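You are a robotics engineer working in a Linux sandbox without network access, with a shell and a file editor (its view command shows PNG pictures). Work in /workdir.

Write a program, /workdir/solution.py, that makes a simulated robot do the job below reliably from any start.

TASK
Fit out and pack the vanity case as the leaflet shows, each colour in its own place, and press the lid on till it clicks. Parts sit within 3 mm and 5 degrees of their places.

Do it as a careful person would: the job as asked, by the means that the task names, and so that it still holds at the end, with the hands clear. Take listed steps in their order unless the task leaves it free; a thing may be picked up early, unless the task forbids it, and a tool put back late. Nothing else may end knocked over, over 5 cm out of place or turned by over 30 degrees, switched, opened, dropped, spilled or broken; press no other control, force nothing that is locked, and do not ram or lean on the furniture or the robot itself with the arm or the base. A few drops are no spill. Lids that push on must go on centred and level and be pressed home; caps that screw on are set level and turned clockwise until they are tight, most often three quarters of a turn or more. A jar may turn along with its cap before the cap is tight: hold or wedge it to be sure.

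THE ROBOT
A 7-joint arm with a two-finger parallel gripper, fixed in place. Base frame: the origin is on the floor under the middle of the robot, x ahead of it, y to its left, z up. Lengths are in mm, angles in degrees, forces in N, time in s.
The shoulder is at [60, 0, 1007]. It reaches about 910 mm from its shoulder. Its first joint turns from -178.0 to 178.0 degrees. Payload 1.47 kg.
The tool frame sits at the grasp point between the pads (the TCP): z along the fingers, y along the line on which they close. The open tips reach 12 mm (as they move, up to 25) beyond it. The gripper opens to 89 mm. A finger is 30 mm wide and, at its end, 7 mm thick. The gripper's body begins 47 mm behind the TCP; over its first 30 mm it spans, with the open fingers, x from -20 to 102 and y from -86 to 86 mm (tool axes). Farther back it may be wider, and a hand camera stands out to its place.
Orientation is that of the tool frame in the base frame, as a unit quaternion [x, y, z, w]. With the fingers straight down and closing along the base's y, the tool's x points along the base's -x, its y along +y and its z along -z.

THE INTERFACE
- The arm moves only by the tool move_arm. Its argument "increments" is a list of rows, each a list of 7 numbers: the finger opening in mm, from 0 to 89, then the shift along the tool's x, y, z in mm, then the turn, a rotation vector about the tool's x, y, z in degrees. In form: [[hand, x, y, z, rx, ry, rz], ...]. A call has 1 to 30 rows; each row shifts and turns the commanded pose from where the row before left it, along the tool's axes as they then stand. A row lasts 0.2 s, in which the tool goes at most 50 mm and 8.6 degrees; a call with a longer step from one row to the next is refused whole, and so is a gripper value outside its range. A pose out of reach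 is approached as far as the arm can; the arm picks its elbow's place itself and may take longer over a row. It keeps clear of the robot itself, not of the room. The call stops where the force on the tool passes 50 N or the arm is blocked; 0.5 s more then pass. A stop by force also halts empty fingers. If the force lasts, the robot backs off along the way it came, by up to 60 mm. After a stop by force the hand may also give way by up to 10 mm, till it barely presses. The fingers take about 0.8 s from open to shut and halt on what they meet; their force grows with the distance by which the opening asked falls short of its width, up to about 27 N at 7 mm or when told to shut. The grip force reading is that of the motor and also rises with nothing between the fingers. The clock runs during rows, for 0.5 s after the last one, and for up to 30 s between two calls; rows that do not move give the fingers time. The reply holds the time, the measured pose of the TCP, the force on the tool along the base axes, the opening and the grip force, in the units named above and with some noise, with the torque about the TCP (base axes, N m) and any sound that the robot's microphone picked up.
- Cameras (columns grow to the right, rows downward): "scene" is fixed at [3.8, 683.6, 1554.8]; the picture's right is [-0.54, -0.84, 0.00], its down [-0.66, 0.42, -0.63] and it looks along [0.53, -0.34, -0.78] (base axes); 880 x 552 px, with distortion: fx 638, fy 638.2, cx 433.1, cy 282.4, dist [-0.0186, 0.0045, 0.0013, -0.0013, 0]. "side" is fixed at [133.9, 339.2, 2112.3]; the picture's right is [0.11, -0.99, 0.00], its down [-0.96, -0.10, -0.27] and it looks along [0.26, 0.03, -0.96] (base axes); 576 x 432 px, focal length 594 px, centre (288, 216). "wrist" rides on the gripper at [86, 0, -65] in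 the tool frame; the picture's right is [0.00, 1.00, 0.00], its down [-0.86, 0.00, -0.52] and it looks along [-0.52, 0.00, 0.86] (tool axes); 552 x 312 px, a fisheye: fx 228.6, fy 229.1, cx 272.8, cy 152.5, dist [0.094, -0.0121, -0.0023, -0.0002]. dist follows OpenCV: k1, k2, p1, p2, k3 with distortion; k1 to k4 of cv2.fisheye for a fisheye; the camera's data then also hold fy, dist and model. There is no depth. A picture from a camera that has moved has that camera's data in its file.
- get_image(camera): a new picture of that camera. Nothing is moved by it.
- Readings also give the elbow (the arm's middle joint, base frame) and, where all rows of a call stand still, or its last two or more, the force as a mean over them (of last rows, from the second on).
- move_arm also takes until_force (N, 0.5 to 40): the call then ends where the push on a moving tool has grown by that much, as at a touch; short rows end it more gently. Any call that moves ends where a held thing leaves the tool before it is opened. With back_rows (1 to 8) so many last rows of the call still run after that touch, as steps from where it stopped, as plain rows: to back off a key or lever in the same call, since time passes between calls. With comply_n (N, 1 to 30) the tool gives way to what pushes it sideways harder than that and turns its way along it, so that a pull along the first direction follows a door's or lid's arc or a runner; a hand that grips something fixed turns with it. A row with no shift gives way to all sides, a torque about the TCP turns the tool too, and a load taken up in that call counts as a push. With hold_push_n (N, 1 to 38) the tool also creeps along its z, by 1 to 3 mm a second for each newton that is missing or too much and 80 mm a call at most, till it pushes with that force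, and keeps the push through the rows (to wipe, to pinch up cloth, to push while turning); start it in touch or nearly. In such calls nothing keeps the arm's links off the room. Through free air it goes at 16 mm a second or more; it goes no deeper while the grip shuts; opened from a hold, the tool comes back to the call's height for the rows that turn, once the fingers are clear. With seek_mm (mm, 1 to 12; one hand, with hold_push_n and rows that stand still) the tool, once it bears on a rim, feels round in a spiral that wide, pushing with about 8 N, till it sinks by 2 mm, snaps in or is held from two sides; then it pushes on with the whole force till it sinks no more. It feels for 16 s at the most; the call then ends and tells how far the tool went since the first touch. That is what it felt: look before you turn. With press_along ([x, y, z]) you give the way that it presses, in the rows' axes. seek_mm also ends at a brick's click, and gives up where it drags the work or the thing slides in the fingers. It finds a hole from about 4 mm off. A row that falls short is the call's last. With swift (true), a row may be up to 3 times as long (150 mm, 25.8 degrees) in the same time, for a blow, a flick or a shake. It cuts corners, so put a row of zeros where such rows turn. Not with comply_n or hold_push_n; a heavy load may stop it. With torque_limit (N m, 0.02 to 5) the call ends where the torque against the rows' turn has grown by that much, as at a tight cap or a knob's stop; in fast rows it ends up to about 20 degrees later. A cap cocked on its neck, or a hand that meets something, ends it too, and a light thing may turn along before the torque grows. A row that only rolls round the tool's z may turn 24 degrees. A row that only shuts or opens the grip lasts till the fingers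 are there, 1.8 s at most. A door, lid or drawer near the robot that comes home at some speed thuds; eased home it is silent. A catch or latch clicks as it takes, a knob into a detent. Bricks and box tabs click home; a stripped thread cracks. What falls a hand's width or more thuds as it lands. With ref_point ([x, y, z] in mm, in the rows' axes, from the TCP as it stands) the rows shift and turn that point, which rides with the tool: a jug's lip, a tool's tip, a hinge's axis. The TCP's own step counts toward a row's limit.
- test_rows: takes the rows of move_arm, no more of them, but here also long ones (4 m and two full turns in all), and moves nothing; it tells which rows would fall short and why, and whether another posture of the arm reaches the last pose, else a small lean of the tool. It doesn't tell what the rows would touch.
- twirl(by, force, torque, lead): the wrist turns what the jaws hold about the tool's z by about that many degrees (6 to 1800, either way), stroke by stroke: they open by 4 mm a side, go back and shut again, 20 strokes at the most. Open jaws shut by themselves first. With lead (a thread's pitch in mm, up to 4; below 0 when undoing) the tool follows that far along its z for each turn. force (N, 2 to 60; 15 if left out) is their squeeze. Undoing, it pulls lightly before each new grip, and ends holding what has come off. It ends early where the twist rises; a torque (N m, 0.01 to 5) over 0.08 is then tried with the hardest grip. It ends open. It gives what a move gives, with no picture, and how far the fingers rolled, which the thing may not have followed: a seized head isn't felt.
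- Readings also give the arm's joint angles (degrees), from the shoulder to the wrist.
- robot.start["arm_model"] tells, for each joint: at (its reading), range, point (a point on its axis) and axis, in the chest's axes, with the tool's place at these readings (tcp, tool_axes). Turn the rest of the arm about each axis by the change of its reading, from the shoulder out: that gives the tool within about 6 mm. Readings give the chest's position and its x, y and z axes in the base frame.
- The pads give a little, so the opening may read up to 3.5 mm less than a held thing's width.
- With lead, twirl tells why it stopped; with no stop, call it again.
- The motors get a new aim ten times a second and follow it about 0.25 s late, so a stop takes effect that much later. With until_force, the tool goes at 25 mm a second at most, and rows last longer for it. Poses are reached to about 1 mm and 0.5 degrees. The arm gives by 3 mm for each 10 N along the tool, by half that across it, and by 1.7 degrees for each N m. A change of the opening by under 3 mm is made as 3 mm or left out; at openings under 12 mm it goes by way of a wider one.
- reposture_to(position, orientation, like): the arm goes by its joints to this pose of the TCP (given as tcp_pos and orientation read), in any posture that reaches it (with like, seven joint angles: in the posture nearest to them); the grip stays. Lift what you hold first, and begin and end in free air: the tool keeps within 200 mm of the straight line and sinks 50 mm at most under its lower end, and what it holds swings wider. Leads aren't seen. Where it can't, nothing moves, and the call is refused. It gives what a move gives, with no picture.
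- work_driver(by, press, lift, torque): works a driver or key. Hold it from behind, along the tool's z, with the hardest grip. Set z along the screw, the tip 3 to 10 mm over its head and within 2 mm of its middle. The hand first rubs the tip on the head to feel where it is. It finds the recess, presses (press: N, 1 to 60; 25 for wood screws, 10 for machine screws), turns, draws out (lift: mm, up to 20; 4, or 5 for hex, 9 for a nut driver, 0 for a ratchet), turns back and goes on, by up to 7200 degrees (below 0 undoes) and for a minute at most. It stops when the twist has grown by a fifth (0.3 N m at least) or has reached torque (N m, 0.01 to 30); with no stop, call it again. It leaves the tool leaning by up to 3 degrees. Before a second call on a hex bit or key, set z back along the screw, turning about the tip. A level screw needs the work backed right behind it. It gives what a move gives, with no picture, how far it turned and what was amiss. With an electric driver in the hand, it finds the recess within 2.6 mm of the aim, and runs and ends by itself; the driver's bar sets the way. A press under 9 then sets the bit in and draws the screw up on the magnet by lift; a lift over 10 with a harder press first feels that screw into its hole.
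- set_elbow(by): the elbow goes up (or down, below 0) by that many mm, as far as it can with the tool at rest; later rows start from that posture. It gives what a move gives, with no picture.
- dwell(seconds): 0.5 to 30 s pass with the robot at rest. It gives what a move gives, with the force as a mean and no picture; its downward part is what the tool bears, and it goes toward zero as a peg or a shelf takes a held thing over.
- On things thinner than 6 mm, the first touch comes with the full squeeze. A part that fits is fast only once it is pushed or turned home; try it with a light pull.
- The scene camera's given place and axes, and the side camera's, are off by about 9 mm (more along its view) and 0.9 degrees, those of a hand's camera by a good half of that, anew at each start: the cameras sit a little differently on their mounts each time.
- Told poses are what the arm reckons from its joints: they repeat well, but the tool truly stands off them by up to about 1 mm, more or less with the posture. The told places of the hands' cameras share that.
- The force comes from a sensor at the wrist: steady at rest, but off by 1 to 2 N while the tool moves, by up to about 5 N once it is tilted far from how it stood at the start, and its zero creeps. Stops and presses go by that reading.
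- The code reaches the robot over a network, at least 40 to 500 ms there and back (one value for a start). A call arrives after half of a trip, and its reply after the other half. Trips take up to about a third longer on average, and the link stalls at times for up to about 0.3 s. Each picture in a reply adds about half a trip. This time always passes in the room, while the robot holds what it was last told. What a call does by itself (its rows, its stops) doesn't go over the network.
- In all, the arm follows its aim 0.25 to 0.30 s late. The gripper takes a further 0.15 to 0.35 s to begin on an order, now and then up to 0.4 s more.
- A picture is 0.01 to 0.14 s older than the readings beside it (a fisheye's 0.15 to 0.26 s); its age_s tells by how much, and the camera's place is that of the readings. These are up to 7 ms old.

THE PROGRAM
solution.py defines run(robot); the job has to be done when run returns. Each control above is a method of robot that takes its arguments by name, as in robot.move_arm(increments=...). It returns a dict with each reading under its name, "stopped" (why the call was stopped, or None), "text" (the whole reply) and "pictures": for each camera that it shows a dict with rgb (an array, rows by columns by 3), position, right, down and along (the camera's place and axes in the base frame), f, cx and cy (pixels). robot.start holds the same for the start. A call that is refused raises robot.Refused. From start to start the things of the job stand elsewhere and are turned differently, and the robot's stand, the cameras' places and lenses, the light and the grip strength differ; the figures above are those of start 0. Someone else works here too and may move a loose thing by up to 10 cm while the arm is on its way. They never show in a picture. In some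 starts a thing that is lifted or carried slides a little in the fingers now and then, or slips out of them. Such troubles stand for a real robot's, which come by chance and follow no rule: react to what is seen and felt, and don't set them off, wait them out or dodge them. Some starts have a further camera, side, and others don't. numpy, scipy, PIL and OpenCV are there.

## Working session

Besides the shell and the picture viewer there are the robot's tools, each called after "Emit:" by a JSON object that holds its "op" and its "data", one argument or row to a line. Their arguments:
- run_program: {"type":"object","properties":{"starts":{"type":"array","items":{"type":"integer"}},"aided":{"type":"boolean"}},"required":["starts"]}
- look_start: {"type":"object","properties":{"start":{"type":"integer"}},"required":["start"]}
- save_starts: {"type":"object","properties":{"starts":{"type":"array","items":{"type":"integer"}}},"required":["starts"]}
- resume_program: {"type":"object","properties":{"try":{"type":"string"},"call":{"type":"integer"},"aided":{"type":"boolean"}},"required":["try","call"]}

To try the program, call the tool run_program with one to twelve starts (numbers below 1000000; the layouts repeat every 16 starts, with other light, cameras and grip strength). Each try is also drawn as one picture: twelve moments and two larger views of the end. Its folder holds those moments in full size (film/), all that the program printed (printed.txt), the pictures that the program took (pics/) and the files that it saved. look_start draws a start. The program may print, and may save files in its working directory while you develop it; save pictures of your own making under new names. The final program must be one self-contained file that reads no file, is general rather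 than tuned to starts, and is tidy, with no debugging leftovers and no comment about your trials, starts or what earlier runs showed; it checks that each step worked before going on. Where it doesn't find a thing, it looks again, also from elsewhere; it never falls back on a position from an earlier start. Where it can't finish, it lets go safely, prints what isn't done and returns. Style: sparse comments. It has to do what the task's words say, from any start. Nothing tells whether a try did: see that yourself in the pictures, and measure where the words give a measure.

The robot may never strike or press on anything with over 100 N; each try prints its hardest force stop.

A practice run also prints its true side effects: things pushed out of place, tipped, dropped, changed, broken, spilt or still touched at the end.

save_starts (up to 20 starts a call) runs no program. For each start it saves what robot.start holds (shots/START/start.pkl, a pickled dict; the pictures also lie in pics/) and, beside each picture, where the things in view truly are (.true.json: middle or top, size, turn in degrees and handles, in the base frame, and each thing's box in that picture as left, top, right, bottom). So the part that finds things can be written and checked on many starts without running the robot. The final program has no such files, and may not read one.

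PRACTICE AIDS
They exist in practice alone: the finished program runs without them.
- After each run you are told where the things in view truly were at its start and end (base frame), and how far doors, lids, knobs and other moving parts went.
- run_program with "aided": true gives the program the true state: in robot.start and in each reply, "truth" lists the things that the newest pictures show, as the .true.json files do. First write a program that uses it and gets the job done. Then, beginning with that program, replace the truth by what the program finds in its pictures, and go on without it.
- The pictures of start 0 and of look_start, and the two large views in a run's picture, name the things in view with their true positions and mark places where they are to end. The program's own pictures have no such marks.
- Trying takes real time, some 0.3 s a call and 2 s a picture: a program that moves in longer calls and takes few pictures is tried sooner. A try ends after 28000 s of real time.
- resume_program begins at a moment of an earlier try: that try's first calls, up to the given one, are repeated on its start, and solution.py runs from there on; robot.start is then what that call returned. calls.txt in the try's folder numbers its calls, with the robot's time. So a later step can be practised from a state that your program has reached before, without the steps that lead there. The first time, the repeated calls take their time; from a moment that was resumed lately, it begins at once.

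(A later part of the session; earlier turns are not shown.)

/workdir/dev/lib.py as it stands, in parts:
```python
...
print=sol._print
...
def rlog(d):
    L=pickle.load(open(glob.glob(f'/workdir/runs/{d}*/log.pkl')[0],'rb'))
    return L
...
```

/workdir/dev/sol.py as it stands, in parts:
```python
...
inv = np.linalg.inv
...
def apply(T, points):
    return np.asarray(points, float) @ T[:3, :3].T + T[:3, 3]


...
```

View /workdir/v/a.png

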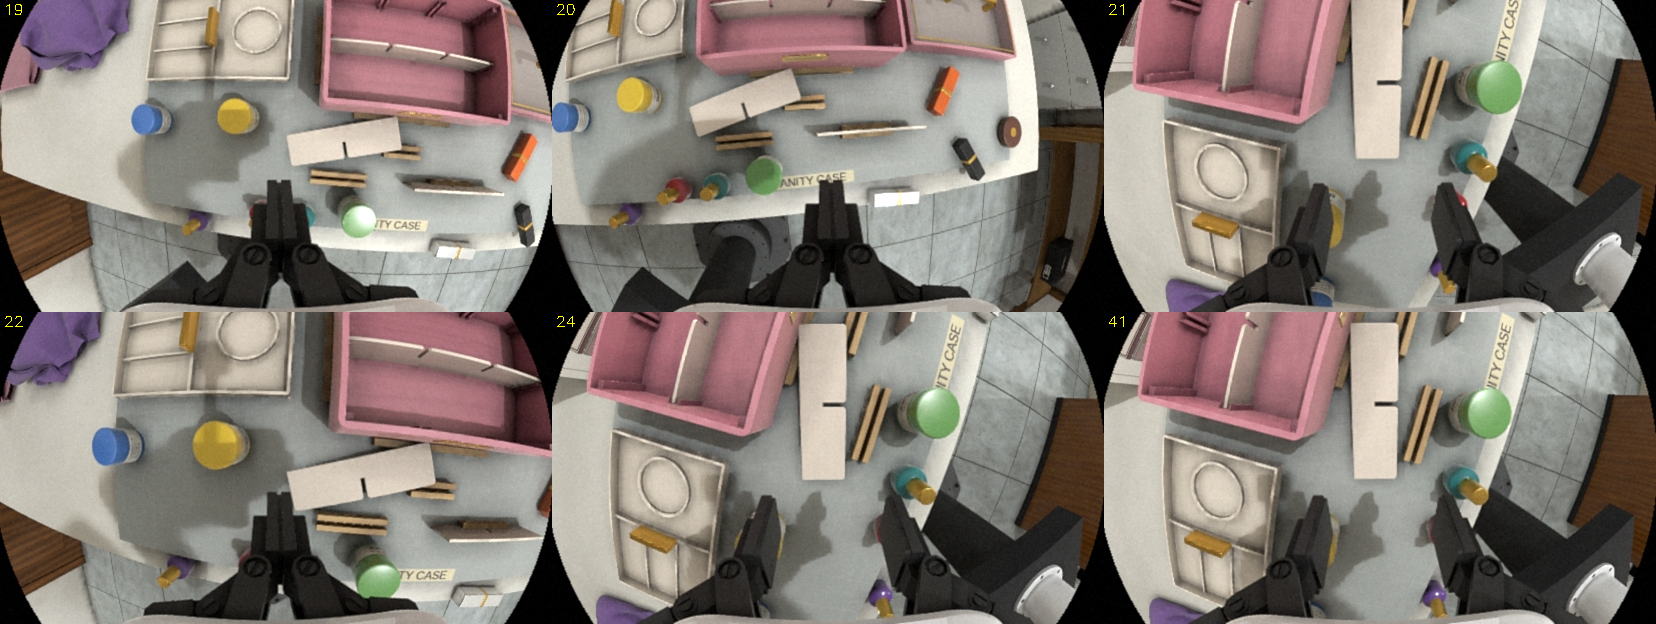

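View /workdir/runs/016_start66/film.png

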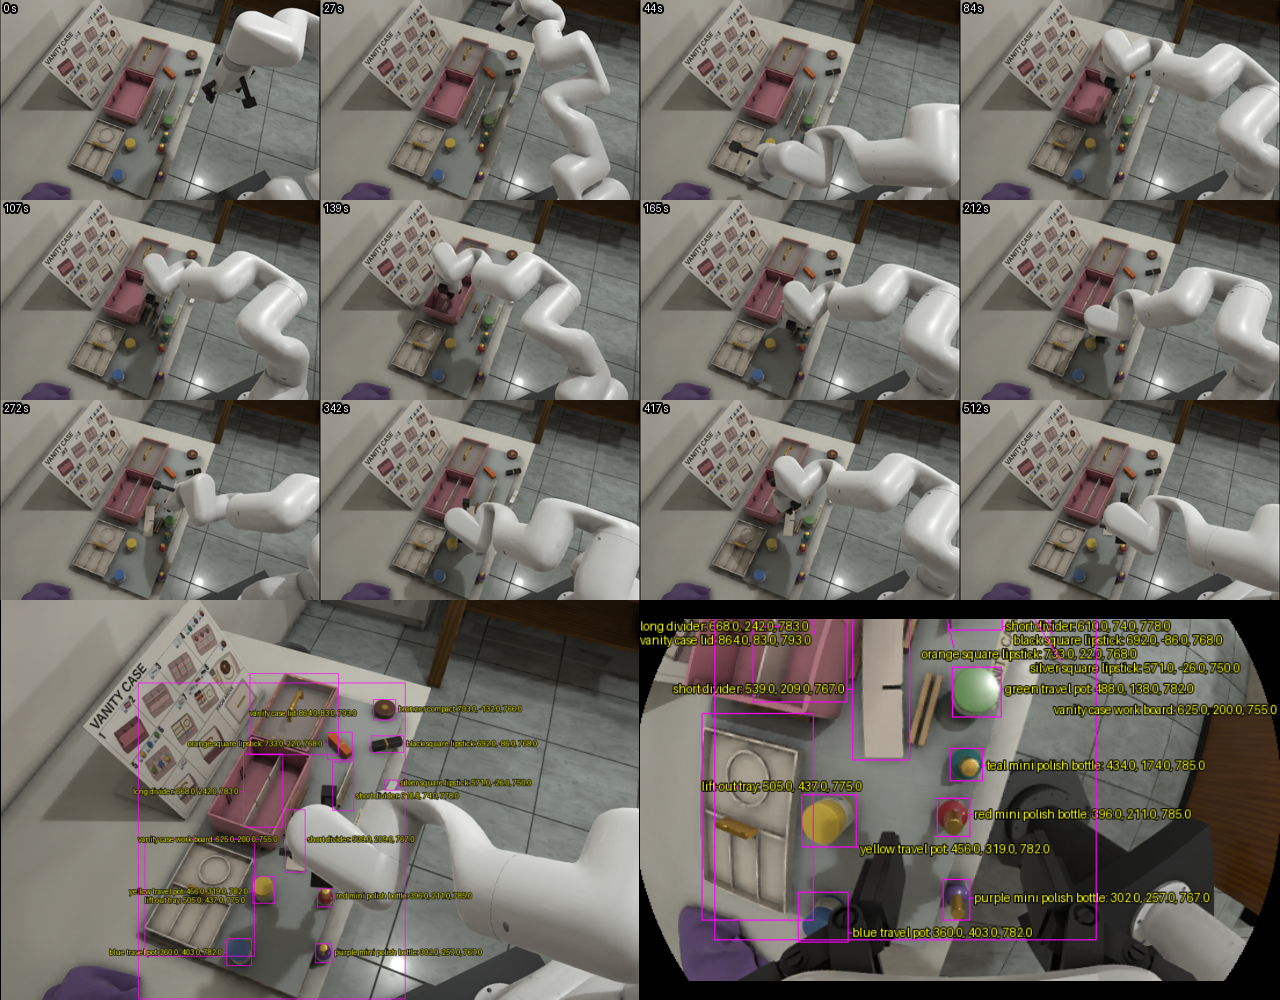

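```bash
cd /workdir && for d in runs/01[0-6]*; do n=$(grep -c ' take ' $d/notes.txt 2>/dev/null); echo "$d takes $n"; awk '/ take /{k++; t=$1; name=$4" "$5" "$6} /REPLY.*thud|slipped out/{print "    lift#"k, name, "dt", $1-t, $0}' $d/notes.txt 2>/dev/null | cut -c1-170; done
```

```text
runs/010_start0 takes 
runs/011_start20 takes 25
runs/012_start20 takes 
runs/013_start32 takes 22
runs/013_start37 takes 19
runs/013_start38 takes 20
runs/013_start41 takes 21
runs/014_start49 takes 15
runs/014_start50 takes 18
runs/014_start53 takes 17
runs/015_start48 takes 4
runs/015_start51 takes 18
runs/015_start52 takes 21
runs/015_start54 takes 3
runs/015_start55 takes 17
runs/015_start56 takes 20
runs/015_start57 takes 18
runs/015_start58 takes 18
runs/016_start64 takes 7
    lift#1 long divider 2.80 dt 6.6   98.1 p11  REPLY None thud 14.70 [566.4 359.7 912.2] False
runs/016_start66 takes 8
    lift#1 long divider 3.20 dt 5.2   81.0 p11  REPLY None thud 14.70 [586.2 161.6 912.3] False
runs/016_start70 takes 9
    lift#1 long divider 2.70 dt 5.3   86.3 p11  REPLY None thud 14.80 [379.6 237.8 913.9] False
    lift#6 black lipstick 20.40 dt 7.3  536.7 p44  REPLY stopped in row 11: the held thing left the tool; the commanded pose is now the measured one thud 0.00 [525.8 152.
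```

```bash
cd /workdir && sed -n '19,200p' runs/016_start64/notes.txt | grep -v 'plan inf\|recheck\| case ' | cut -c1-170 | head -70
```

```text
  53.6 p10  plan 3.61 (2.40 0.42 0.79 15 14)
  91.5 p11  take long divider 2.80 [-0.04 -0.2   0.03] [-0.9  0.  -0.2] [ 31.  34.   9.  98. -23.  50.  99.]
  98.1 p11  TESTDROP long divider 0.24
  98.1 p11  REPLY None thud 14.70 [566.4 359.7 912.2] False
 101.8 p11  PRINT long divider: test drop
 116.7 p13  locate long divider [-2.15  0.18  1.51] err [0.8 0.5 0.3] yaw 0 tilt 0
 116.7 p13  PRINT long divider: there is no way to grip it
 116.7 p13  drag inf None
 144.7 p15  locate lid [1.3] err [ 1.1  0.3 -0.8] yaw 180 tilt 0
 144.7 p15  plan 9.50 (0.00 1.22 8.27 30 21)
 160.1 p16  take lid 11.90 [0.28 0.42 0.32] [-0.6 -0.9  1. ] [19. 61.  0. 55. -1. 36. 67.]
 160.1 p17  in hand 1.09 1.09 0.59 387 [0.36 0.02 0.18] [ 0.04 -0.18  0.02] 11.90 err [ 1.1 -0.5 -0.3] yaw -0 tilt 0
 170.2 p18  in hand 1.07 1.07 0.57 393 [ 0.11 -0.04 -0.09] [ 0.1  -0.13  0.02] 11.90 err [ 0.9 -0.4  0.2] yaw 0 tilt 0
 180.8 p18  feel 4 True 11.09 [ 0.21 -0.78 -1.5 ] [ 0.07 -0.01  0.02]
 195.7 p20  locate long divider [1.49 0.21] err [ 1.4  0.2 -0.5] yaw 0 tilt 0
 195.7 p20  PRINT long divider: there is no way to grip it
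 195.7 p20  drag inf None
 211.8 p22  locate lid [0.56 1.31 1.31] err [ 0.2 -0.1 -0.4] yaw 180 tilt 8
 211.8 p22  plan 7.62 (0.00 0.17 7.46 30 21)
 230.3 p23  take lid 11.90 [-0.55  0.06  0.32] [-0.2 -0.2  0.1] [13. 55.  3. 57.  3. 59. 59.]
 230.3 p24  in hand 1.10 1.10 0.54 343 [-0.49 -0.03 -0.29] [-0.02 -0.03 -0.02] 11.90 err [ 1.4 -0.6 -0.5] yaw 0 tilt 8
 240.4 p25  in hand 1.13 1.13 0.56 345 [ 0.29 -0.05  0.36] [0.15 0.28 0.14] 11.90 err [ 2.5 -0.1 -1.2] yaw -0 tilt 0
 251.1 p25  feel 4 True 11.20 [ 0.64 -0.07  0.1 ] [ 0.02 -0.01  0.01]
 264.2 p27  locate long divider [1.46 0.21] err [ 1.1  0.3 -0. ] yaw 0 tilt 0
 264.2 p27  PRINT long divider: there is no way to grip it
 264.2 p27  drag inf None
 282.2 p29  locate tray [1.5] err [0.7 0.3 0.1] yaw 0 tilt 0
 282.2 p29  plan 6.40 (0.00 0.23 6.17 26 17)
 296.0 p30  take tray 8.00 [-0.13 -0.61 -0.32] [-0.3 -0.7  0. ] [ 49.  59.  14.  60. -18.  52.  20.]
 296.0 p31  in hand 1.24 1.24 0.66 442 [0.51 0.17 0.26] [ 0.1  -0.02  0.11] 8.00 err [-0.2 -0.5  0.4] yaw 0 tilt 0
 309.0 p32  in hand 1.32 1.32 0.67 437 [-1.09  0.08  0.2 ] [ 0.15 -0.12  0.05] 8.00 err [ 0.2  0.8 -0.4] yaw -0 tilt 0
 318.2 p32  feel 4 False 3.84 [ 0.21 -0.07 -1.4 ] [ 0.01  0.06 -0.02]
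 323.2 p32  feel -1 True -0.07 [ 0.21 -0.07 -0.1 ] [0.02 0.06 0.  ]
 338.7 p34  locate long divider [1.47 0.19] err [ 1.3  0.2 -0.3] yaw 0 tilt 0
 338.7 p34  PRINT long divider: there is no way to grip it
 338.7 p34  drag inf None
 353.4 p36  locate tray [1.43] err [1.2 0.2 0.2] yaw -0 tilt 0
 353.4 p36  plan 5.77 (0.00 0.00 5.77 26 17)
 369.1 p37  take tray 8.00 [ 0.44 -0.03 -0.23] [-0.2 -0.1 -0.1] [ 36.  54.  27.  69. -24.  63. -70.]
 369.1 p38  in hand 1.31 1.31 0.64 456 [0.25 0.14 0.11] [ 0.12 -0.03  0.09] 8.00 err [ 0.1 -0.2  0.2] yaw -0 tilt 0
 378.3 p39  in hand 1.21 1.21 0.59 455 [-0.02  0.2   0.26] [ 0.03 -0.01 -0.03] 8.00 err [0.9 0.1 0.1] yaw 0 tilt 0
 387.7 p39  feel 4 False 4.13 [ 0.   -0.57 -1.7 ] [ 0.08  0.01 -0.01]
 390.6 p39  feel -1 False -0.17 [-0.14 -0.42 -1.5 ] [ 0.07 -0.03  0.  ]
 405.9 p41  locate long divider [1.45 0.21] err [1.3 0.1 0.6] yaw 0 tilt 0
 405.9 p41  PRINT long divider: there is no way to grip it
 405.9 p41  drag inf None
 419.4 p43  locate left short divider [1.66 1.66] err [ 1.   0.4 -0.5] yaw -0 tilt 0
 419.4 p43  plan 3.78 (0.00 0.20 3.59 21 14)
 435.6 p44  take left short divider 2.80 [-0.48 -0.39 -0.07] [-0.4 -0.2 -0.4] [ 29.  28.  14. 111. -10.  43.  94.]
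 452.6 p45  feel 4 False 4.32 [ 0.   -0.42 -0.3 ] [ 0.08  0.01 -0.01]
 455.4 p45  feel -1 False 0.02 [ 0.35 -0.35  1.7 ] [ 0.1  -0.18  0.  ]
 470.9 p47  locate long divider [1.54 0.2 ] err [ 1.2  2.  -0.1] yaw 0 tilt 0
 470.9 p47  PRINT long divider: there is no way to grip it
 470.9 p47  drag inf None
 489.1 p49  locate right short divider [1.65 1.65] err [ 0.8 -0.3  0.2] yaw -0 tilt 0
 489.1 p49  plan 3.62 (0.00 0.06 3.57 21 14)
 505.4 p50  take right short divider 2.80 [ 0.19 -0.2   0.45] [-0.3 -0.2  0. ] [ 14.  32.  13. 102. -10.  46.  78.]
 522.3 p51  feel 4 False 4.14 [-0.07 -0.49 -0.1 ] [ 0.09 -0.01  0.  ]
 525.1 p51  feel -1 False 1.04 [-0.28 -0.42  1.9 ] [ 0.09 -0.12  0.  ]
 540.3 p53  locate long divider [1.6  0.18] err [1.1 2.  0.3] yaw 0 tilt 0
 540.3 p53  PRINT long divider: there is no way to grip it
 540.3 p53  drag inf None
 556.3 p55  locate orange lipstick [0.04 0.41 0.4 ] err [31.7 -2.9 32.4] yaw 42 tilt 0
 568.6 p58  locate orange lipstick [0.04 0.63 0.31] err [-436.4  -55.9    4.6] yaw 137 tilt 0
 597.6 p65  locate orange lipstick [0.04 0.37 0.37] err [20.5 -3.5 31.6] yaw 42 tilt 0
 597.6 p65  contorted [-60.9 -27.  124.1 111.1  20.2  25.5  10.9]
 609.7 p65  straightened [ 65.6  -5.4  -0.4 101.1   0.2  84.2   0. ]
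 645.3 p74  locate orange lipstick [0.04 0.35 0.28] err [19.1 -1.5 30.3] yaw 41 tilt 0
 645.3 p74  PRINT orange lipstick: the orange lipstick was not found
 662.3 p76  locate long divider [1.62 0.18] err [ 1.8  2.6 -0.2] yaw 0 tilt 0
```

```bash
cd /workdir && for d in runs/01[1-6]*; do [ -f $d/notes.txt ] || continue; awk -v d=$d '/ take /{k++; t=$1; name=$4" "$5" "$6} /left the tool|slid in|slipped/{print d, "lift#"k, name, "dt", $1-t, substr($0,1,60), $(NF-4),$(NF-3),$(NF-2),$(NF-1)}' $d/notes.txt | cut -c1-220; done; grep -l "left the tool" runs/0*/calls.txt; grep -c . runs/013_start32/calls.txt; sed -n 1,8p runs/013_start32/calls.txt | cut -c1-200; grep -h "left the" runs/01[1-5]*/printed.txt | cut -c1-100
```

```text
runs/013_start41 lift#2 long divider width dt 0  130.8 p15  REPLY stopped in row 7: the held thing left the  0.00 [636. 278.8 841.7]
runs/013_start41 lift#2 long divider width dt 3  133.8 p15  PRINT long divider: the arm stopped: stopped in  is now the measured
runs/013_start41 lift#13 green pot width dt 18.2  668.4 p60  REPLY stopped in row 5: the held thing left the  13.90 [295.6 376.5 813.4]
runs/013_start41 lift#13 green pot width dt 20.8  671.0 p60  PRINT green pot: the arm stopped: stopped in row is now the measured
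runs/014_start49 lift#1 long divider 2.90 dt 19.9  104.0 p12  PRINT long divider: it has slid in the fingers has slid in the
runs/014_start49 lift#7 teal bottle 16.40 dt 6  435.8 p39  REPLY stopped in row 9: the held thing left the  0.00 [411.2 485.8 915.7]
runs/014_start49 lift#7 teal bottle 16.40 dt 9.5  439.3 p39  PRINT teal bottle: the arm stopped: stopped in r is now the measured
runs/015_start48 lift#3 right short divider dt 2.5  204.4 p19  REPLY stopped in row 7: the held thing left the  0.00 [558.5 268.3 878.5]
runs/015_start48 lift#3 right short divider dt 5.5  207.4 p19  PRINT right short divider: the arm stopped: stop is now the measured
runs/015_start51 lift#4 red bottle 16.30 dt 2.7  250.3 p24  REPLY stopped in row 7: the held thing left the  0.00 [380.4 263.1 897.6]
runs/015_start51 lift#4 red bottle 16.30 dt 5.6  253.2 p24  PRINT red bottle: the arm stopped: stopped in ro is now the measured
runs/015_start54 lift#3 right short divider dt 5.8  227.7 p19  REPLY stopped in row 11: the held thing left the 0.00 [422.3 217.9 897.9]
runs/015_start54 lift#3 right short divider dt 10  231.9 p19  PRINT right short divider: the arm stopped: stop is now the measured
runs/015_start57 lift#1 long divider 2.90 dt 15.2   96.1 p12  PRINT long divider: it has slid in the fingers has slid in the
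runs/016_start70 lift#3 right short divider dt 5.5  296.8 p24  REPLY stopped in row 7: the held thing left the  0.00 [430.6 81.9 899.8]
runs/016_start70 lift#3 right short divider dt 8.5  299.8 p24  PRINT right short divider: the arm stopped: stop is now the measured
runs/016_start70 lift#6 black lipstick 20.40 dt 7.3  536.7 p44  REPLY stopped in row 11: the held thing left the 0.00 [525.8 152.2 962.9]
runs/016_start70 lift#6 black lipstick 20.40 dt 11.4  540.8 p44  PRINT black lipstick: the arm stopped: stopped i is now the measured
520
1 8.8 s move_arm
2 9.1 s get_image
3 14.2 s move_arm
4 14.6 s get_image
5 19.4 s move_arm
6 19.7 s get_image
7 24.3 s move_arm
8 24.7 s get_image
long divider: the arm stopped: stopped in row 7: the held thing left the tool; the commanded pose is
green pot: the arm stopped: stopped in row 5: the held thing left the tool; the commanded pose is no
teal bottle: the arm stopped: stopped in row 9: the held thing left the tool; the commanded pose is 
right short divider: the arm stopped: stopped in row 7: the held thing left the tool; the commanded 
red bottle: the arm stopped: stopped in row 7: the held thing left the tool; the commanded pose is n
right short divider: the arm stopped: stopped in row 11: the held thing left the tool; the commanded
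```

```bash
cd /workdir && cat src/b3_search.py; cat dev/p1.py dev/p2.py
```

```text
class Appearance:
    """Points on a thing's paints and edges, for scoring many poses at once."""

    def __init__(self, thing):
        solid, random = thing.solid, np.random.default_rng(0)
        P, N, area, piece = solid.skin(np.clip(thing.size.max() / 25, 3, 6))
        bare = solid.distances(P + 0.4 * N).min(1) > 0.1
        self.skins = {}
        for paint in sorted(set(solid.paint)):
            which = random.permutation(np.flatnonzero(bare & (solid.paint[piece] == paint)))[:70]
            self.skins[paint] = np.float32(P[which]), np.float32(N[which]), np.float32(area[which])
        P, tangent, a, b, _ = solid.creases(4)
        which = random.permutation(np.flatnonzero(solid.distances(P + 0.5 * (a + b)).min(1) > 0.2))[:130]
        self.creases = [np.float32(column[which]) for column in (P, tangent, a, b)]

    def scores(self, R, p, views):
        """How well colours and edges agree, for poses with axes R and origins p."""
        turn, p = np.float32(R.transpose(0, 2, 1)), np.float32(p)[:, None]
        shares = np.array([0.4 if paint in PALE else 1.0 for paint in self.skins])
        total = np.zeros(len(p))
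        for view in views:
            eye = (np.float32(view.eye) - p) @ np.float32(R)
            for share, (paint, (P, N, area)) in zip(shares / shares.sum(), self.skins.items()):
                uv = view.project(P @ turn + p)
                weight = np.maximum((unit(eye - P) * N).sum(2), 0) * area * sample(view.open(), uv, nearest=True)
                total += share * (weight * sample(view.likeness(paint), uv)).sum(1) / (weight.sum(1) + 0.04 * area.sum())
            P, tangent, a, b = self.creases
            uv = view.project(P @ turn + p)
            run = unit(view.project((P + tangent) @ turn + p) - uv)
            weight = (np.maximum(((eye - P) * a).sum(2), ((eye - P) * b).sum(2)) > 0) * sample(view.open(), uv, nearest=True)
            grain = sample(view.grain(), uv)
            match = grain[..., 0] * (run[..., 1] ** 2 - run[..., 0] ** 2) - 2 * grain[..., 1] * run[..., 0] * run[..., 1]
            total += (2.0 if shares.max() < 1 else 1.3) * (weight * match).sum(1) / (weight.sum(1) + 10)
        return total / max(len(views), 1)

    def score(self, T, views):
        return self.scores(T[None, :3, :3], T[None, :3, 3], views)[0]


appearance = functools.cache(Appearance)


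def best_views(views, point, count):
    """The views that show a point from nearest and most nearly above."""
    def cost(view):
        d = view.eye - point
        return np.linalg.norm(d) + np.hypot(d[0], d[1]) * 0.5
    return sorted((view for view in views if view.shows(point)), key=cost)[:count]


def breed(thing, R, p, views, random, rounds=(1, 0.7, 0.5, 0.3), count=120):
    """The best pose after scattering new ones about the best so far, less widely in each round."""
    turn = np.degrees(7 / thing.size.max()) * (Z if thing.kind == "case" else 1)
    score = appearance(thing).scores(R, p, views)
    for scale in rounds:
        elite = np.argsort(-score)[:12]
        parent = random.choice(elite, count)
        spin = Rotation.from_rotvec(random.normal(0, scale, (count, 3)) * turn, degrees=True).as_matrix() @ R[parent]
        moved = p[parent] + (R[parent] - spin) @ thing.middle + random.normal(0, 2.5 * scale, (count, 3))
        R, p = np.concatenate([R[elite], spin]), np.concatenate([p[elite], moved])
        score = np.concatenate([score[elite], appearance(thing).scores(spin, moved, views)])
    return pose(p[score.argmax()], R[score.argmax()])


def guess_case(case, views):
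    """Rough poses for the case at the large pink patches of some views, each with its score, the likeliest first."""
    random, guesses, count = np.random.default_rng(0), [], 1500
    for view in views:
        mask = cv2.morphologyEx(np.uint8(view.likeness("pink") > 0.3) & view.open(), cv2.MORPH_OPEN, np.ones((7, 7)))
        _, labels, stats, _ = cv2.connectedComponentsWithStats(mask)
        for k in np.argsort(-stats[1:, 4])[:3] + 1:
            if stats[k, 4] < 500:
                continue
            pixels = np.argwhere(labels == k)[:, ::-1]
            rays = view.rays(pixels[random.integers(len(pixels), size=(count, 3))].mean(1))
            level = random.uniform(*WORK_HEIGHTS, count)
            p = view.eye + rays * ((level + 40 - view.eye[2]) / np.minimum(rays[:, 2], -0.1))[:, None] - 40 * Z
            R = Rotation.from_euler("Z", random.uniform(0, 180, (count, 1)), degrees=True).as_matrix()
            seeing = [v for v in views if v is view or v.shows(np.median(p, axis=0))]
            T = breed(case, R, p, seeing, random, (4, 4, 3, 2, 2, 1, 1, 0.5), 200)
            filled = sample(mask, view.project(apply(T, box(95, 60, (69, 70)).skin(15)[0])), nearest=True).mean()
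            guesses.append((filled * appearance(case).score(T, seeing), T))
    return sorted(guesses, key=lambda guess: -guess[0])


class Search:
    """Finds a thing anywhere in some views: poses are drawn at patches of its colours, bred and fitted."""

    def __init__(self, thing, views, world, bench):
        self.thing, self.views, self.world, self.bench = thing, views, world, bench
        self.random = np.random.default_rng(len(views))

    def patches(self):
        """Groups of rays through patches of the thing's colours that nothing known accounts for."""
        groups, level = [], self.bench[2, 3] + self.thing.size[2] * 0.7
        for view, paint in itertools.product(self.views, self.thing.keys):
            mask = np.uint8(view.likeness(paint) > 0.4) & view.open()
            if paint in PALE:
                mask &= (view.standing_out(0, 45) > 0.25) & (view.tones[..., 0] > -0.1)
            alike = (paint, "paper", "wood", *(PALE if paint in PALE else ("yellow",) if paint == "gold" else ()))
            _, labels, stats, middles = cv2.connectedComponentsWithStats(mask)
            points = view.on_level(middles[1:], level)
            local = apply(inv(self.bench), points)
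            area = stats[1:, 4] * (np.linalg.norm(points - view.eye, axis=1) / view.focal[0]) ** 2
            for k in np.flatnonzero((area > 25) & (area < 2.5 * np.prod(np.sort(self.thing.size)[1:])) & (stats[1:, 4] > 5)
                                    & (np.abs(local[:, 0]) < 560) & (np.abs(local[:, 1] + 50) < 270)):
                pixels = np.argwhere(labels == k + 1)[:, ::-1]
                rays = view.rays(pixels[self.random.integers(len(pixels), size=30)])
                rays = rays[~np.isin(self.world.paint[self.world.cast(view.eye, rays, -1.5)[1]], alike)]
                if len(rays) < 12:
                    continue
                group = next((g for g in groups if np.linalg.norm(g[0] - points[k]) < 30), None)
                if group is None:
                    group = (points[k], [])
                    groups.append(group)
                group[1].append((view, paint, rays))
        return sorted(groups, key=lambda group: -len(group[1]))[:24]

    def resting(self, over, count):
        """Ways in which the thing might lie, turned over by some angle."""
        kind, random = self.thing.kind, self.random
        heading = random.uniform(-180, 180, count)
        if kind == "divider" and not over:
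            heading[::2] = bearing(self.bench[:3, 0]) + 90.0 * (random.random(len(heading[::2])) < 0.3)
        limit = {"lipstick": 18, "compact": 20, "lid": 5, "tray": 4}.get(kind, 0)
        lean = random.normal(0, 1, (count, 3)) * [1, 1, 0] * limit * (random.random((count, 1)) < 0.4)
        return (Rotation.from_rotvec(lean, degrees=True)
                * Rotation.from_euler("ZX", np.column_stack([heading, np.full(count, over)]), degrees=True)).as_matrix()

    def grounds(self, point):
        """The heights of what a thing near a point might rest on, the lowest first."""
        above = point + 300 * Z + np.vstack([np.zeros((3, 3)), 22 * circle(22, 25)])
        ground = [p[2] - self.world.cast(p, -Z[None])[0][0] for p in above]
        return np.sort(np.clip(ground, self.bench[2, 3] - BOARD_HEIGHT, self.bench[2, 3] + 90))

    def draw(self, R, grounds, sources):
        """Origins for axes R that put the thing on some ground and its colour on some ray."""
        height = self.random.choice(grounds, len(R)) - (R[:, 2] @ self.thing.corners[::3].T).min(1)
        p = np.zeros((len(R), 3))
        for k, (view, paint, rays) in enumerate(sources):
            part = slice(k, None, len(sources))
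            P, N, _ = appearance(self.thing).skins[paint]
            facing = R[part, 2] @ N.T + self.random.random((len(R[part]), len(N)))
            anchor = np.einsum("kij,kj->ki", R[part], P[facing.argmax(1)])
            ray = rays[self.random.integers(len(rays), size=len(anchor))]
            p[part] = view.eye + ray * ((height[part] + anchor[:, 2] - view.eye[2]) / ray[:, 2])[:, None] - anchor
        return p

    def rate(self, T, views, give=(20, 20, 20, 10, 10, 10)):
        """The fit that starts at T, with a merit from its edges, its colours and how it rests."""
        thing = self.thing
        fit = Fit(thing, T, views, self.world, give, reaches=(2.5, 1.5, 1, 1))
        gap = self.world.distances(apply(fit.T, np.vstack([thing.corners[::2], thing.middle]))).min()
        fit.merit = fit.quality + appearance(thing).score(fit.T, views) / 2 - 0.08 * max(abs(gap) - 2.5, 0)
        return fit

    def notch_darkness(self, T, views):
        """The long divider is notched from above, the short ones from below."""
        notches, heights = ((-35, 35), range(24, 38, 2)) if self.thing.size[0] > 200 else ((0,), range(4, 18, 2))
        points = np.array([[[(x + aside, 0, z) for aside in (-7, 7, -1, 0, 1)] for z in heights] for x in notches])
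        light = np.array([sample(view.tones, view.project(apply(T, points)))[..., 0] for view in views])
        return np.sum(light[..., :2].mean(-1) - light[..., 2:].min(-1)) if views else 0.0

    def better_way_round(self, fit, views):
        thing = self.thing
        if thing.kind == "divider" and angle_between(fit.T[:3, 2], Z) > 30:
            fit.T = max(fit.T, fit.T @ turned(np.eye(4), 180 * X, thing.middle), key=lambda T: self.notch_darkness(T, views))
        if thing.kind not in ("lipstick", "tray", "pot"):
            return fit
        axis = fit.T[:3, 2] if thing.kind == "tray" else np.cross(fit.T[:3, 2 if thing.round else 0], [0.01, 0, 1])
        other = self.rate(turned(fit.T, 180 * unit(axis), thing.centre(fit.T)), views)
        return max(fit, other, key=lambda f: f.merit)

    def run(self, effort=1):
        """The likeliest fits, the best first."""
        thing, starts, fits = self.thing, [], []
        large = thing.size.max() > 100
        for point, sources in self.patches():
            views, grounds = best_views(self.views, point, 3), self.grounds(point)
            for share, over in itertools.product(range(effort), {0, LYING.get(thing.kind, 0)}):
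                R = self.resting(over, 500 if large else 250)
                p = self.draw(R, grounds[:len(grounds) // (share + 1)], sources)
                free = self.world.distances(p + R @ thing.middle).min(1) > thing.size.min() / 2 - 6
                score = appearance(thing).scores(R, p, views[:2]) * (free | large)
                elite = np.argsort(-score)[:40]
                starts.append((score.max(), R[elite], p[elite], views))
        for _, R, p, views in sorted(starts, key=lambda s: -s[0])[:4 * effort]:
            T = breed(thing, R, p, views, self.random)
            views = best_views(self.views, thing.centre(T), 3)
            fits.append(self.better_way_round(self.rate(T, views), views))
        return sorted(fits, key=lambda fit: -fit.merit)
from lib import *
import json
def layout(i):
    st=pickle.load(open(f'/workdir/shots/{i}/start.pkl','rb'))
    tr={ (t['name'],tuple(t['centre'])):t for f in glob.glob(f'/workdir/shots/{i}/pics/*.true.json') for t in (lambda j: j if isinstance(j,list) else j['things'])(json.load(open(f)))}
    tr=list(tr.values()); ld=[t for t in tr if 'long div' in t['name']][0]
    return st,tr,pose([ld['centre'][0], ld['centre'][1], 758], rot(Z*ld['yaw'])) @ pose([0,120,0])
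class R:
    Refused=KeyError
    def test_rows(self,**k): return dict(text='every row is in reach')
    def reposture_to(self,**k): return self.start
if __name__=='__main__':
  for k in map(int,sys.argv[1].split(',')):
    log,V,case=prepared(RUNS[k]); V=V[:10]; st,tr,C=layout(int(RUNS[k][9:])%16)
    r=R(); r.start=st; P=Packer(r); S=P.scene; S.case.T=S.bench=case.T; S.first_views=V; S.survey=lambda *a:[]; S.fixtures=bench_solid().at(case.T)
    S.error=pickle.load(open(f'/workdir/runs/{RUNS[k]}/cal.pkl','rb'))[0]
    S.take_stock(); print(RUNS[k],[t.name for t in S.things if t.lost],[t.name for t in S.things if P.precarious(t)])
    for th in S.things:
        for n in range(3):
            t=time.time()
            try: g,a,b,direct=P.plan(th,True)
            except Trouble as e: print('  ',th.name,e); break
            d=lambda s:f'cost {s.cost:.1f} open {s.opening} lean {angle_between(s.tool[:3,2],-Z):.0f} tw {P.arm.twist(s.tool):.0f} sl {P.arm.slack(s.tool):.0f}'
            if len(sys.argv)>2 or a.cost+b.cost+g.cost>4.5 or not direct: print('  ',th.name[:12],g.width,g.cost,'|',d(a),'|',d(b),'' if direct else apply(inv(C),b.T[:3,3]).round(),f'{time.time()-t:.1f}s')
            th.T=b.T if not direct else S.case.T@th.place
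            if direct: break
        th.T=S.case.T@th.place
from lib import *
from p1 import layout,R
def scene_of(i):
    st,tr,C=layout(i); r=R(); r.start=st; P=Packer(r); S=P.scene; S.case.T=S.bench=C; S.fixtures=bench_solid().at(C)
    for th in S.things:
        t=truth_of0(th,tr)
        if t is None or (t.get('tilt',0)>20 and th.kind!='lipstick'): th.T=None; continue
        th.T=true_pose(th,t); th.lost=False
    return P,S
if __name__=='__main__':
  rnd=np.random.default_rng(1); kind=sys.argv[1]; over=float(sys.argv[2])
  for i in map(int,sys.argv[3].split(',')):
    P,S=scene_of(i); th=[t for t in S.things if t.kind==kind][0]; out=[]
    for t in S.things[:S.things.index(th)]: t.T,t.done=S.home(t),True
    t0=time.time()
    while len(out)<int(sys.argv[4]):
        Rr=rot(Z*rnd.uniform(-180,180))@rot(X*over); p=np.array([rnd.uniform(-330,330),rnd.uniform(-200,-60),0]); p[2]=-(th.corners@Rr.T)[:,2].min()
        th.T=S.bench@pose(p,Rr)
        W=S.world(th); W=W[~np.isin(W.paint,('board','table'))]
        if W.distances(apply(th.T,th.corners)).min()<2: continue
        res=''; near=W.distances(apply(th.T,th.corners)).min()
        for n in range(4):
            try: g,a,b,direct=P.plan(th,True)
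            except Trouble as e: res+='X'; break
            th.T=b.T; res+='H' if direct else 'u' if th.tilt()<45 else 'l'
            if direct: break
        out.append(res+(f'({near:.0f})' if 'H' not in res else ''))
    print(i,' '.join(out),f'{time.time()-t0:.0f}s',flush=True)
```

```bash
cd /workdir && cat > dev/tr.py <<'EOF'
from lib import *
L=rlog(sys.argv[1]); last={}
for i,l in enumerate(L):
    for t in l['truth'] or []:
        key=t['name']+('' if 'short' not in t['name'] else str(t.get('id','')))
        c=np.array(t['centre']); cur=(tuple(c),t['yaw'],t.get('tilt',0))
        if cur not in last.setdefault(key,[]):
            if last[key] and (len(sys.argv)<3 or sys.argv[2] in key): print(i,round(l['clock']),key,apply(inv(L[-1]['bench']),c).round(),'yaw',t['yaw'],'tilt',t.get('tilt',0))
            last[key].append(cur)
EOF
cd dev && python3 tr.py 016_start66; python3 tr.py 016_start70 divider;  python3 tr.py 016_start64 long; python3 tr.py 015_start48 divider; python3 tr.py 015_start54 divider
```

```text
0 8 short divider [  78. -158.   20.] yaw -45.0 tilt 0
0 8 short divider [  78. -161.   19.] yaw -45.0 tilt 0
0 8 short divider [  79. -159.   21.] yaw -45.0 tilt 0
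0 9 short divider [  79. -158.   21.] yaw -45.0 tilt 0Traceback (most recent call last):
  File "/workdir/dev/tr.py", line 6, in <module>
    c=np.array(t['centre']); cur=(tuple(c),t['yaw'],t.get('tilt',0))
                                           ~^^^^^^^
KeyError: 'yaw'
Traceback (most recent call last):
  File "/workdir/dev/tr.py", line 6, in <module>
    c=np.array(t['centre']); cur=(tuple(c),t['yaw'],t.get('tilt',0))
                                           ~^^^^^^^
KeyError: 'yaw'
Traceback (most recent call last):
  File "/workdir/dev/tr.py", line 6, in <module>
    c=np.array(t['centre']); cur=(tuple(c),t['yaw'],t.get('tilt',0))
                                           ~^^^^^^^
KeyError: 'yaw'
Traceback (most recent call last):
  File "/workdir/dev/tr.py", line 6, in <module>
    c=np.array(t['centre']); cur=(tuple(c),t['yaw'],t.get('tilt',0))
                                           ~^^^^^^^
KeyError: 'yaw'
Traceback (most recent call last):
  File "/workdir/dev/tr.py", line 6, in <module>
    c=np.array(t['centre']); cur=(tuple(c),t['yaw'],t.get('tilt',0))
                                           ~^^^^^^^
KeyError: 'yaw'
```

```bash
cd /workdir && cat > dev/tr.py <<'EOF'
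from lib import *
L=rlog(sys.argv[1]); last={}
for i,l in enumerate(L):
    for t in l['truth'] or []:
        key=t['name']
        if 'centre' not in t: continue
        c=np.array(t['centre']); cur=(tuple(c),t.get('yaw'),t.get('tilt',0))
        if not any(np.abs(c-o[0]).max()<1.5 and o[2]==cur[2] for o in last.setdefault(key,[])):
            if (last[key] or 'board' in key) and (len(sys.argv)<3 or sys.argv[2] in key): print(i,round(l['clock']),key,apply(inv(L[-1]['bench']),c).round(),'yaw',t.get('yaw'),'tilt',t.get('tilt',0))
            last[key].append(cur)
EOF
cd dev && python3 tr.py 016_start66; echo; python3 tr.py 016_start70 divider; echo; python3 tr.py 016_start64 long; echo; python3 tr.py 015_start48 divider; echo; python3 tr.py 015_start54 divider
```

```text
0 8 short divider [  78. -158.   20.] yaw -45.0 tilt 0
5 30 vanity case work board [ -0. -59.  -3.] yaw -45.0 tilt 0
12 93 long divider [  -0. -115.   32.] yaw -45.0 tilt 0
15 116 long divider [  1.   1. 126.] yaw -45.0 tilt 1
16 152 long divider [ 1.  1. 25.] yaw -45.0 tilt 0
19 186 short divider [ -76. -112.    9.] yaw -31.0 tilt 91
22 224 short divider [ -75. -113.    9.] yaw -28.0 tilt 92
25 260 short divider [ -72. -116.    9.] yaw -27.0 tilt 92
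25 260 short divider [  79. -161.   20.] yaw -45.0 tilt 0
25 260 red mini polish bottle [-169. -215.   27.] yaw 129.0 tilt 0
25 260 purple mini polish bottle [-268. -249.    9.] yaw -53.0 tilt 0
25 260 teal mini polish bottle [-116. -214.   27.] yaw 147.0 tilt 0
25 260 green travel pot [ -52. -202.   24.] yaw 115.0 tilt 0
25 260 blue travel pot [-330. -105.   24.] yaw 165.0 tilt 0
25 260 yellow travel pot [-203.  -96.   24.] yaw 66.0 tilt 0
25 260 lift-out tray [-252.   22.   17.] yaw -45.0 tilt 0
25 260 black square lipstick [ 250. -216.   10.] yaw -99.0 tilt 0
25 260 orange square lipstick [ 203. -110.   10.] yaw 14.0 tilt 0
25 260 vanity case work board [  1. -61.  -3.] yaw -45.0 tilt 0
42 476 short divider [ -69. -116.    9.] yaw -29.0 tilt 92

0 8 short divider [  78. -161.   19.] yaw -45.0 tilt 0
12 99 long divider [  -1. -110.   12.] yaw -39.0 tilt 82
14 155 long divider [ -36. -103.    8.] yaw -45.0 tilt 67
19 218 short divider [-220. -160.  120.] yaw -45.0 tilt 0
20 239 short divider [-220. -159.   19.] yaw -45.0 tilt 0
25 311 short divider [ 119. -172.   19.] yaw -46.0 tilt 0
57 699 short divider [-221. -160.  240.] yaw -45.0 tilt 0

12 113 long divider [ -1. -91.  20.] yaw -45.0 tilt 0

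0 8 short divider [  79. -159.   21.] yaw -45.0 tilt 0
12 90 long divider [  2.   0. 121.] yaw -45.0 tilt 3
13 126 long divider [ 1. -0. 26.] yaw -45.0 tilt 0
16 152 short divider [-33.  -1. 121.] yaw 45.0 tilt 0
17 187 short divider [-34.  -0.  26.] yaw 45.0 tilt 0
20 218 short divider [  75. -137.   14.] yaw -45.0 tilt 105

0 9 short divider [  79. -158.   21.] yaw -45.0 tilt 0
12 98 long divider [  1.  -0. 121.] yaw -45.0 tilt 0
13 138 long divider [ 1. -0. 26.] yaw -45.0 tilt 0
16 166 short divider [-34.  -0. 120.] yaw -135.0 tilt 0
17 204 short divider [-34.  -0.  26.] yaw -135.0 tilt 0
20 243 short divider [  68. -118.   10.] yaw -42.0 tilt 90
```

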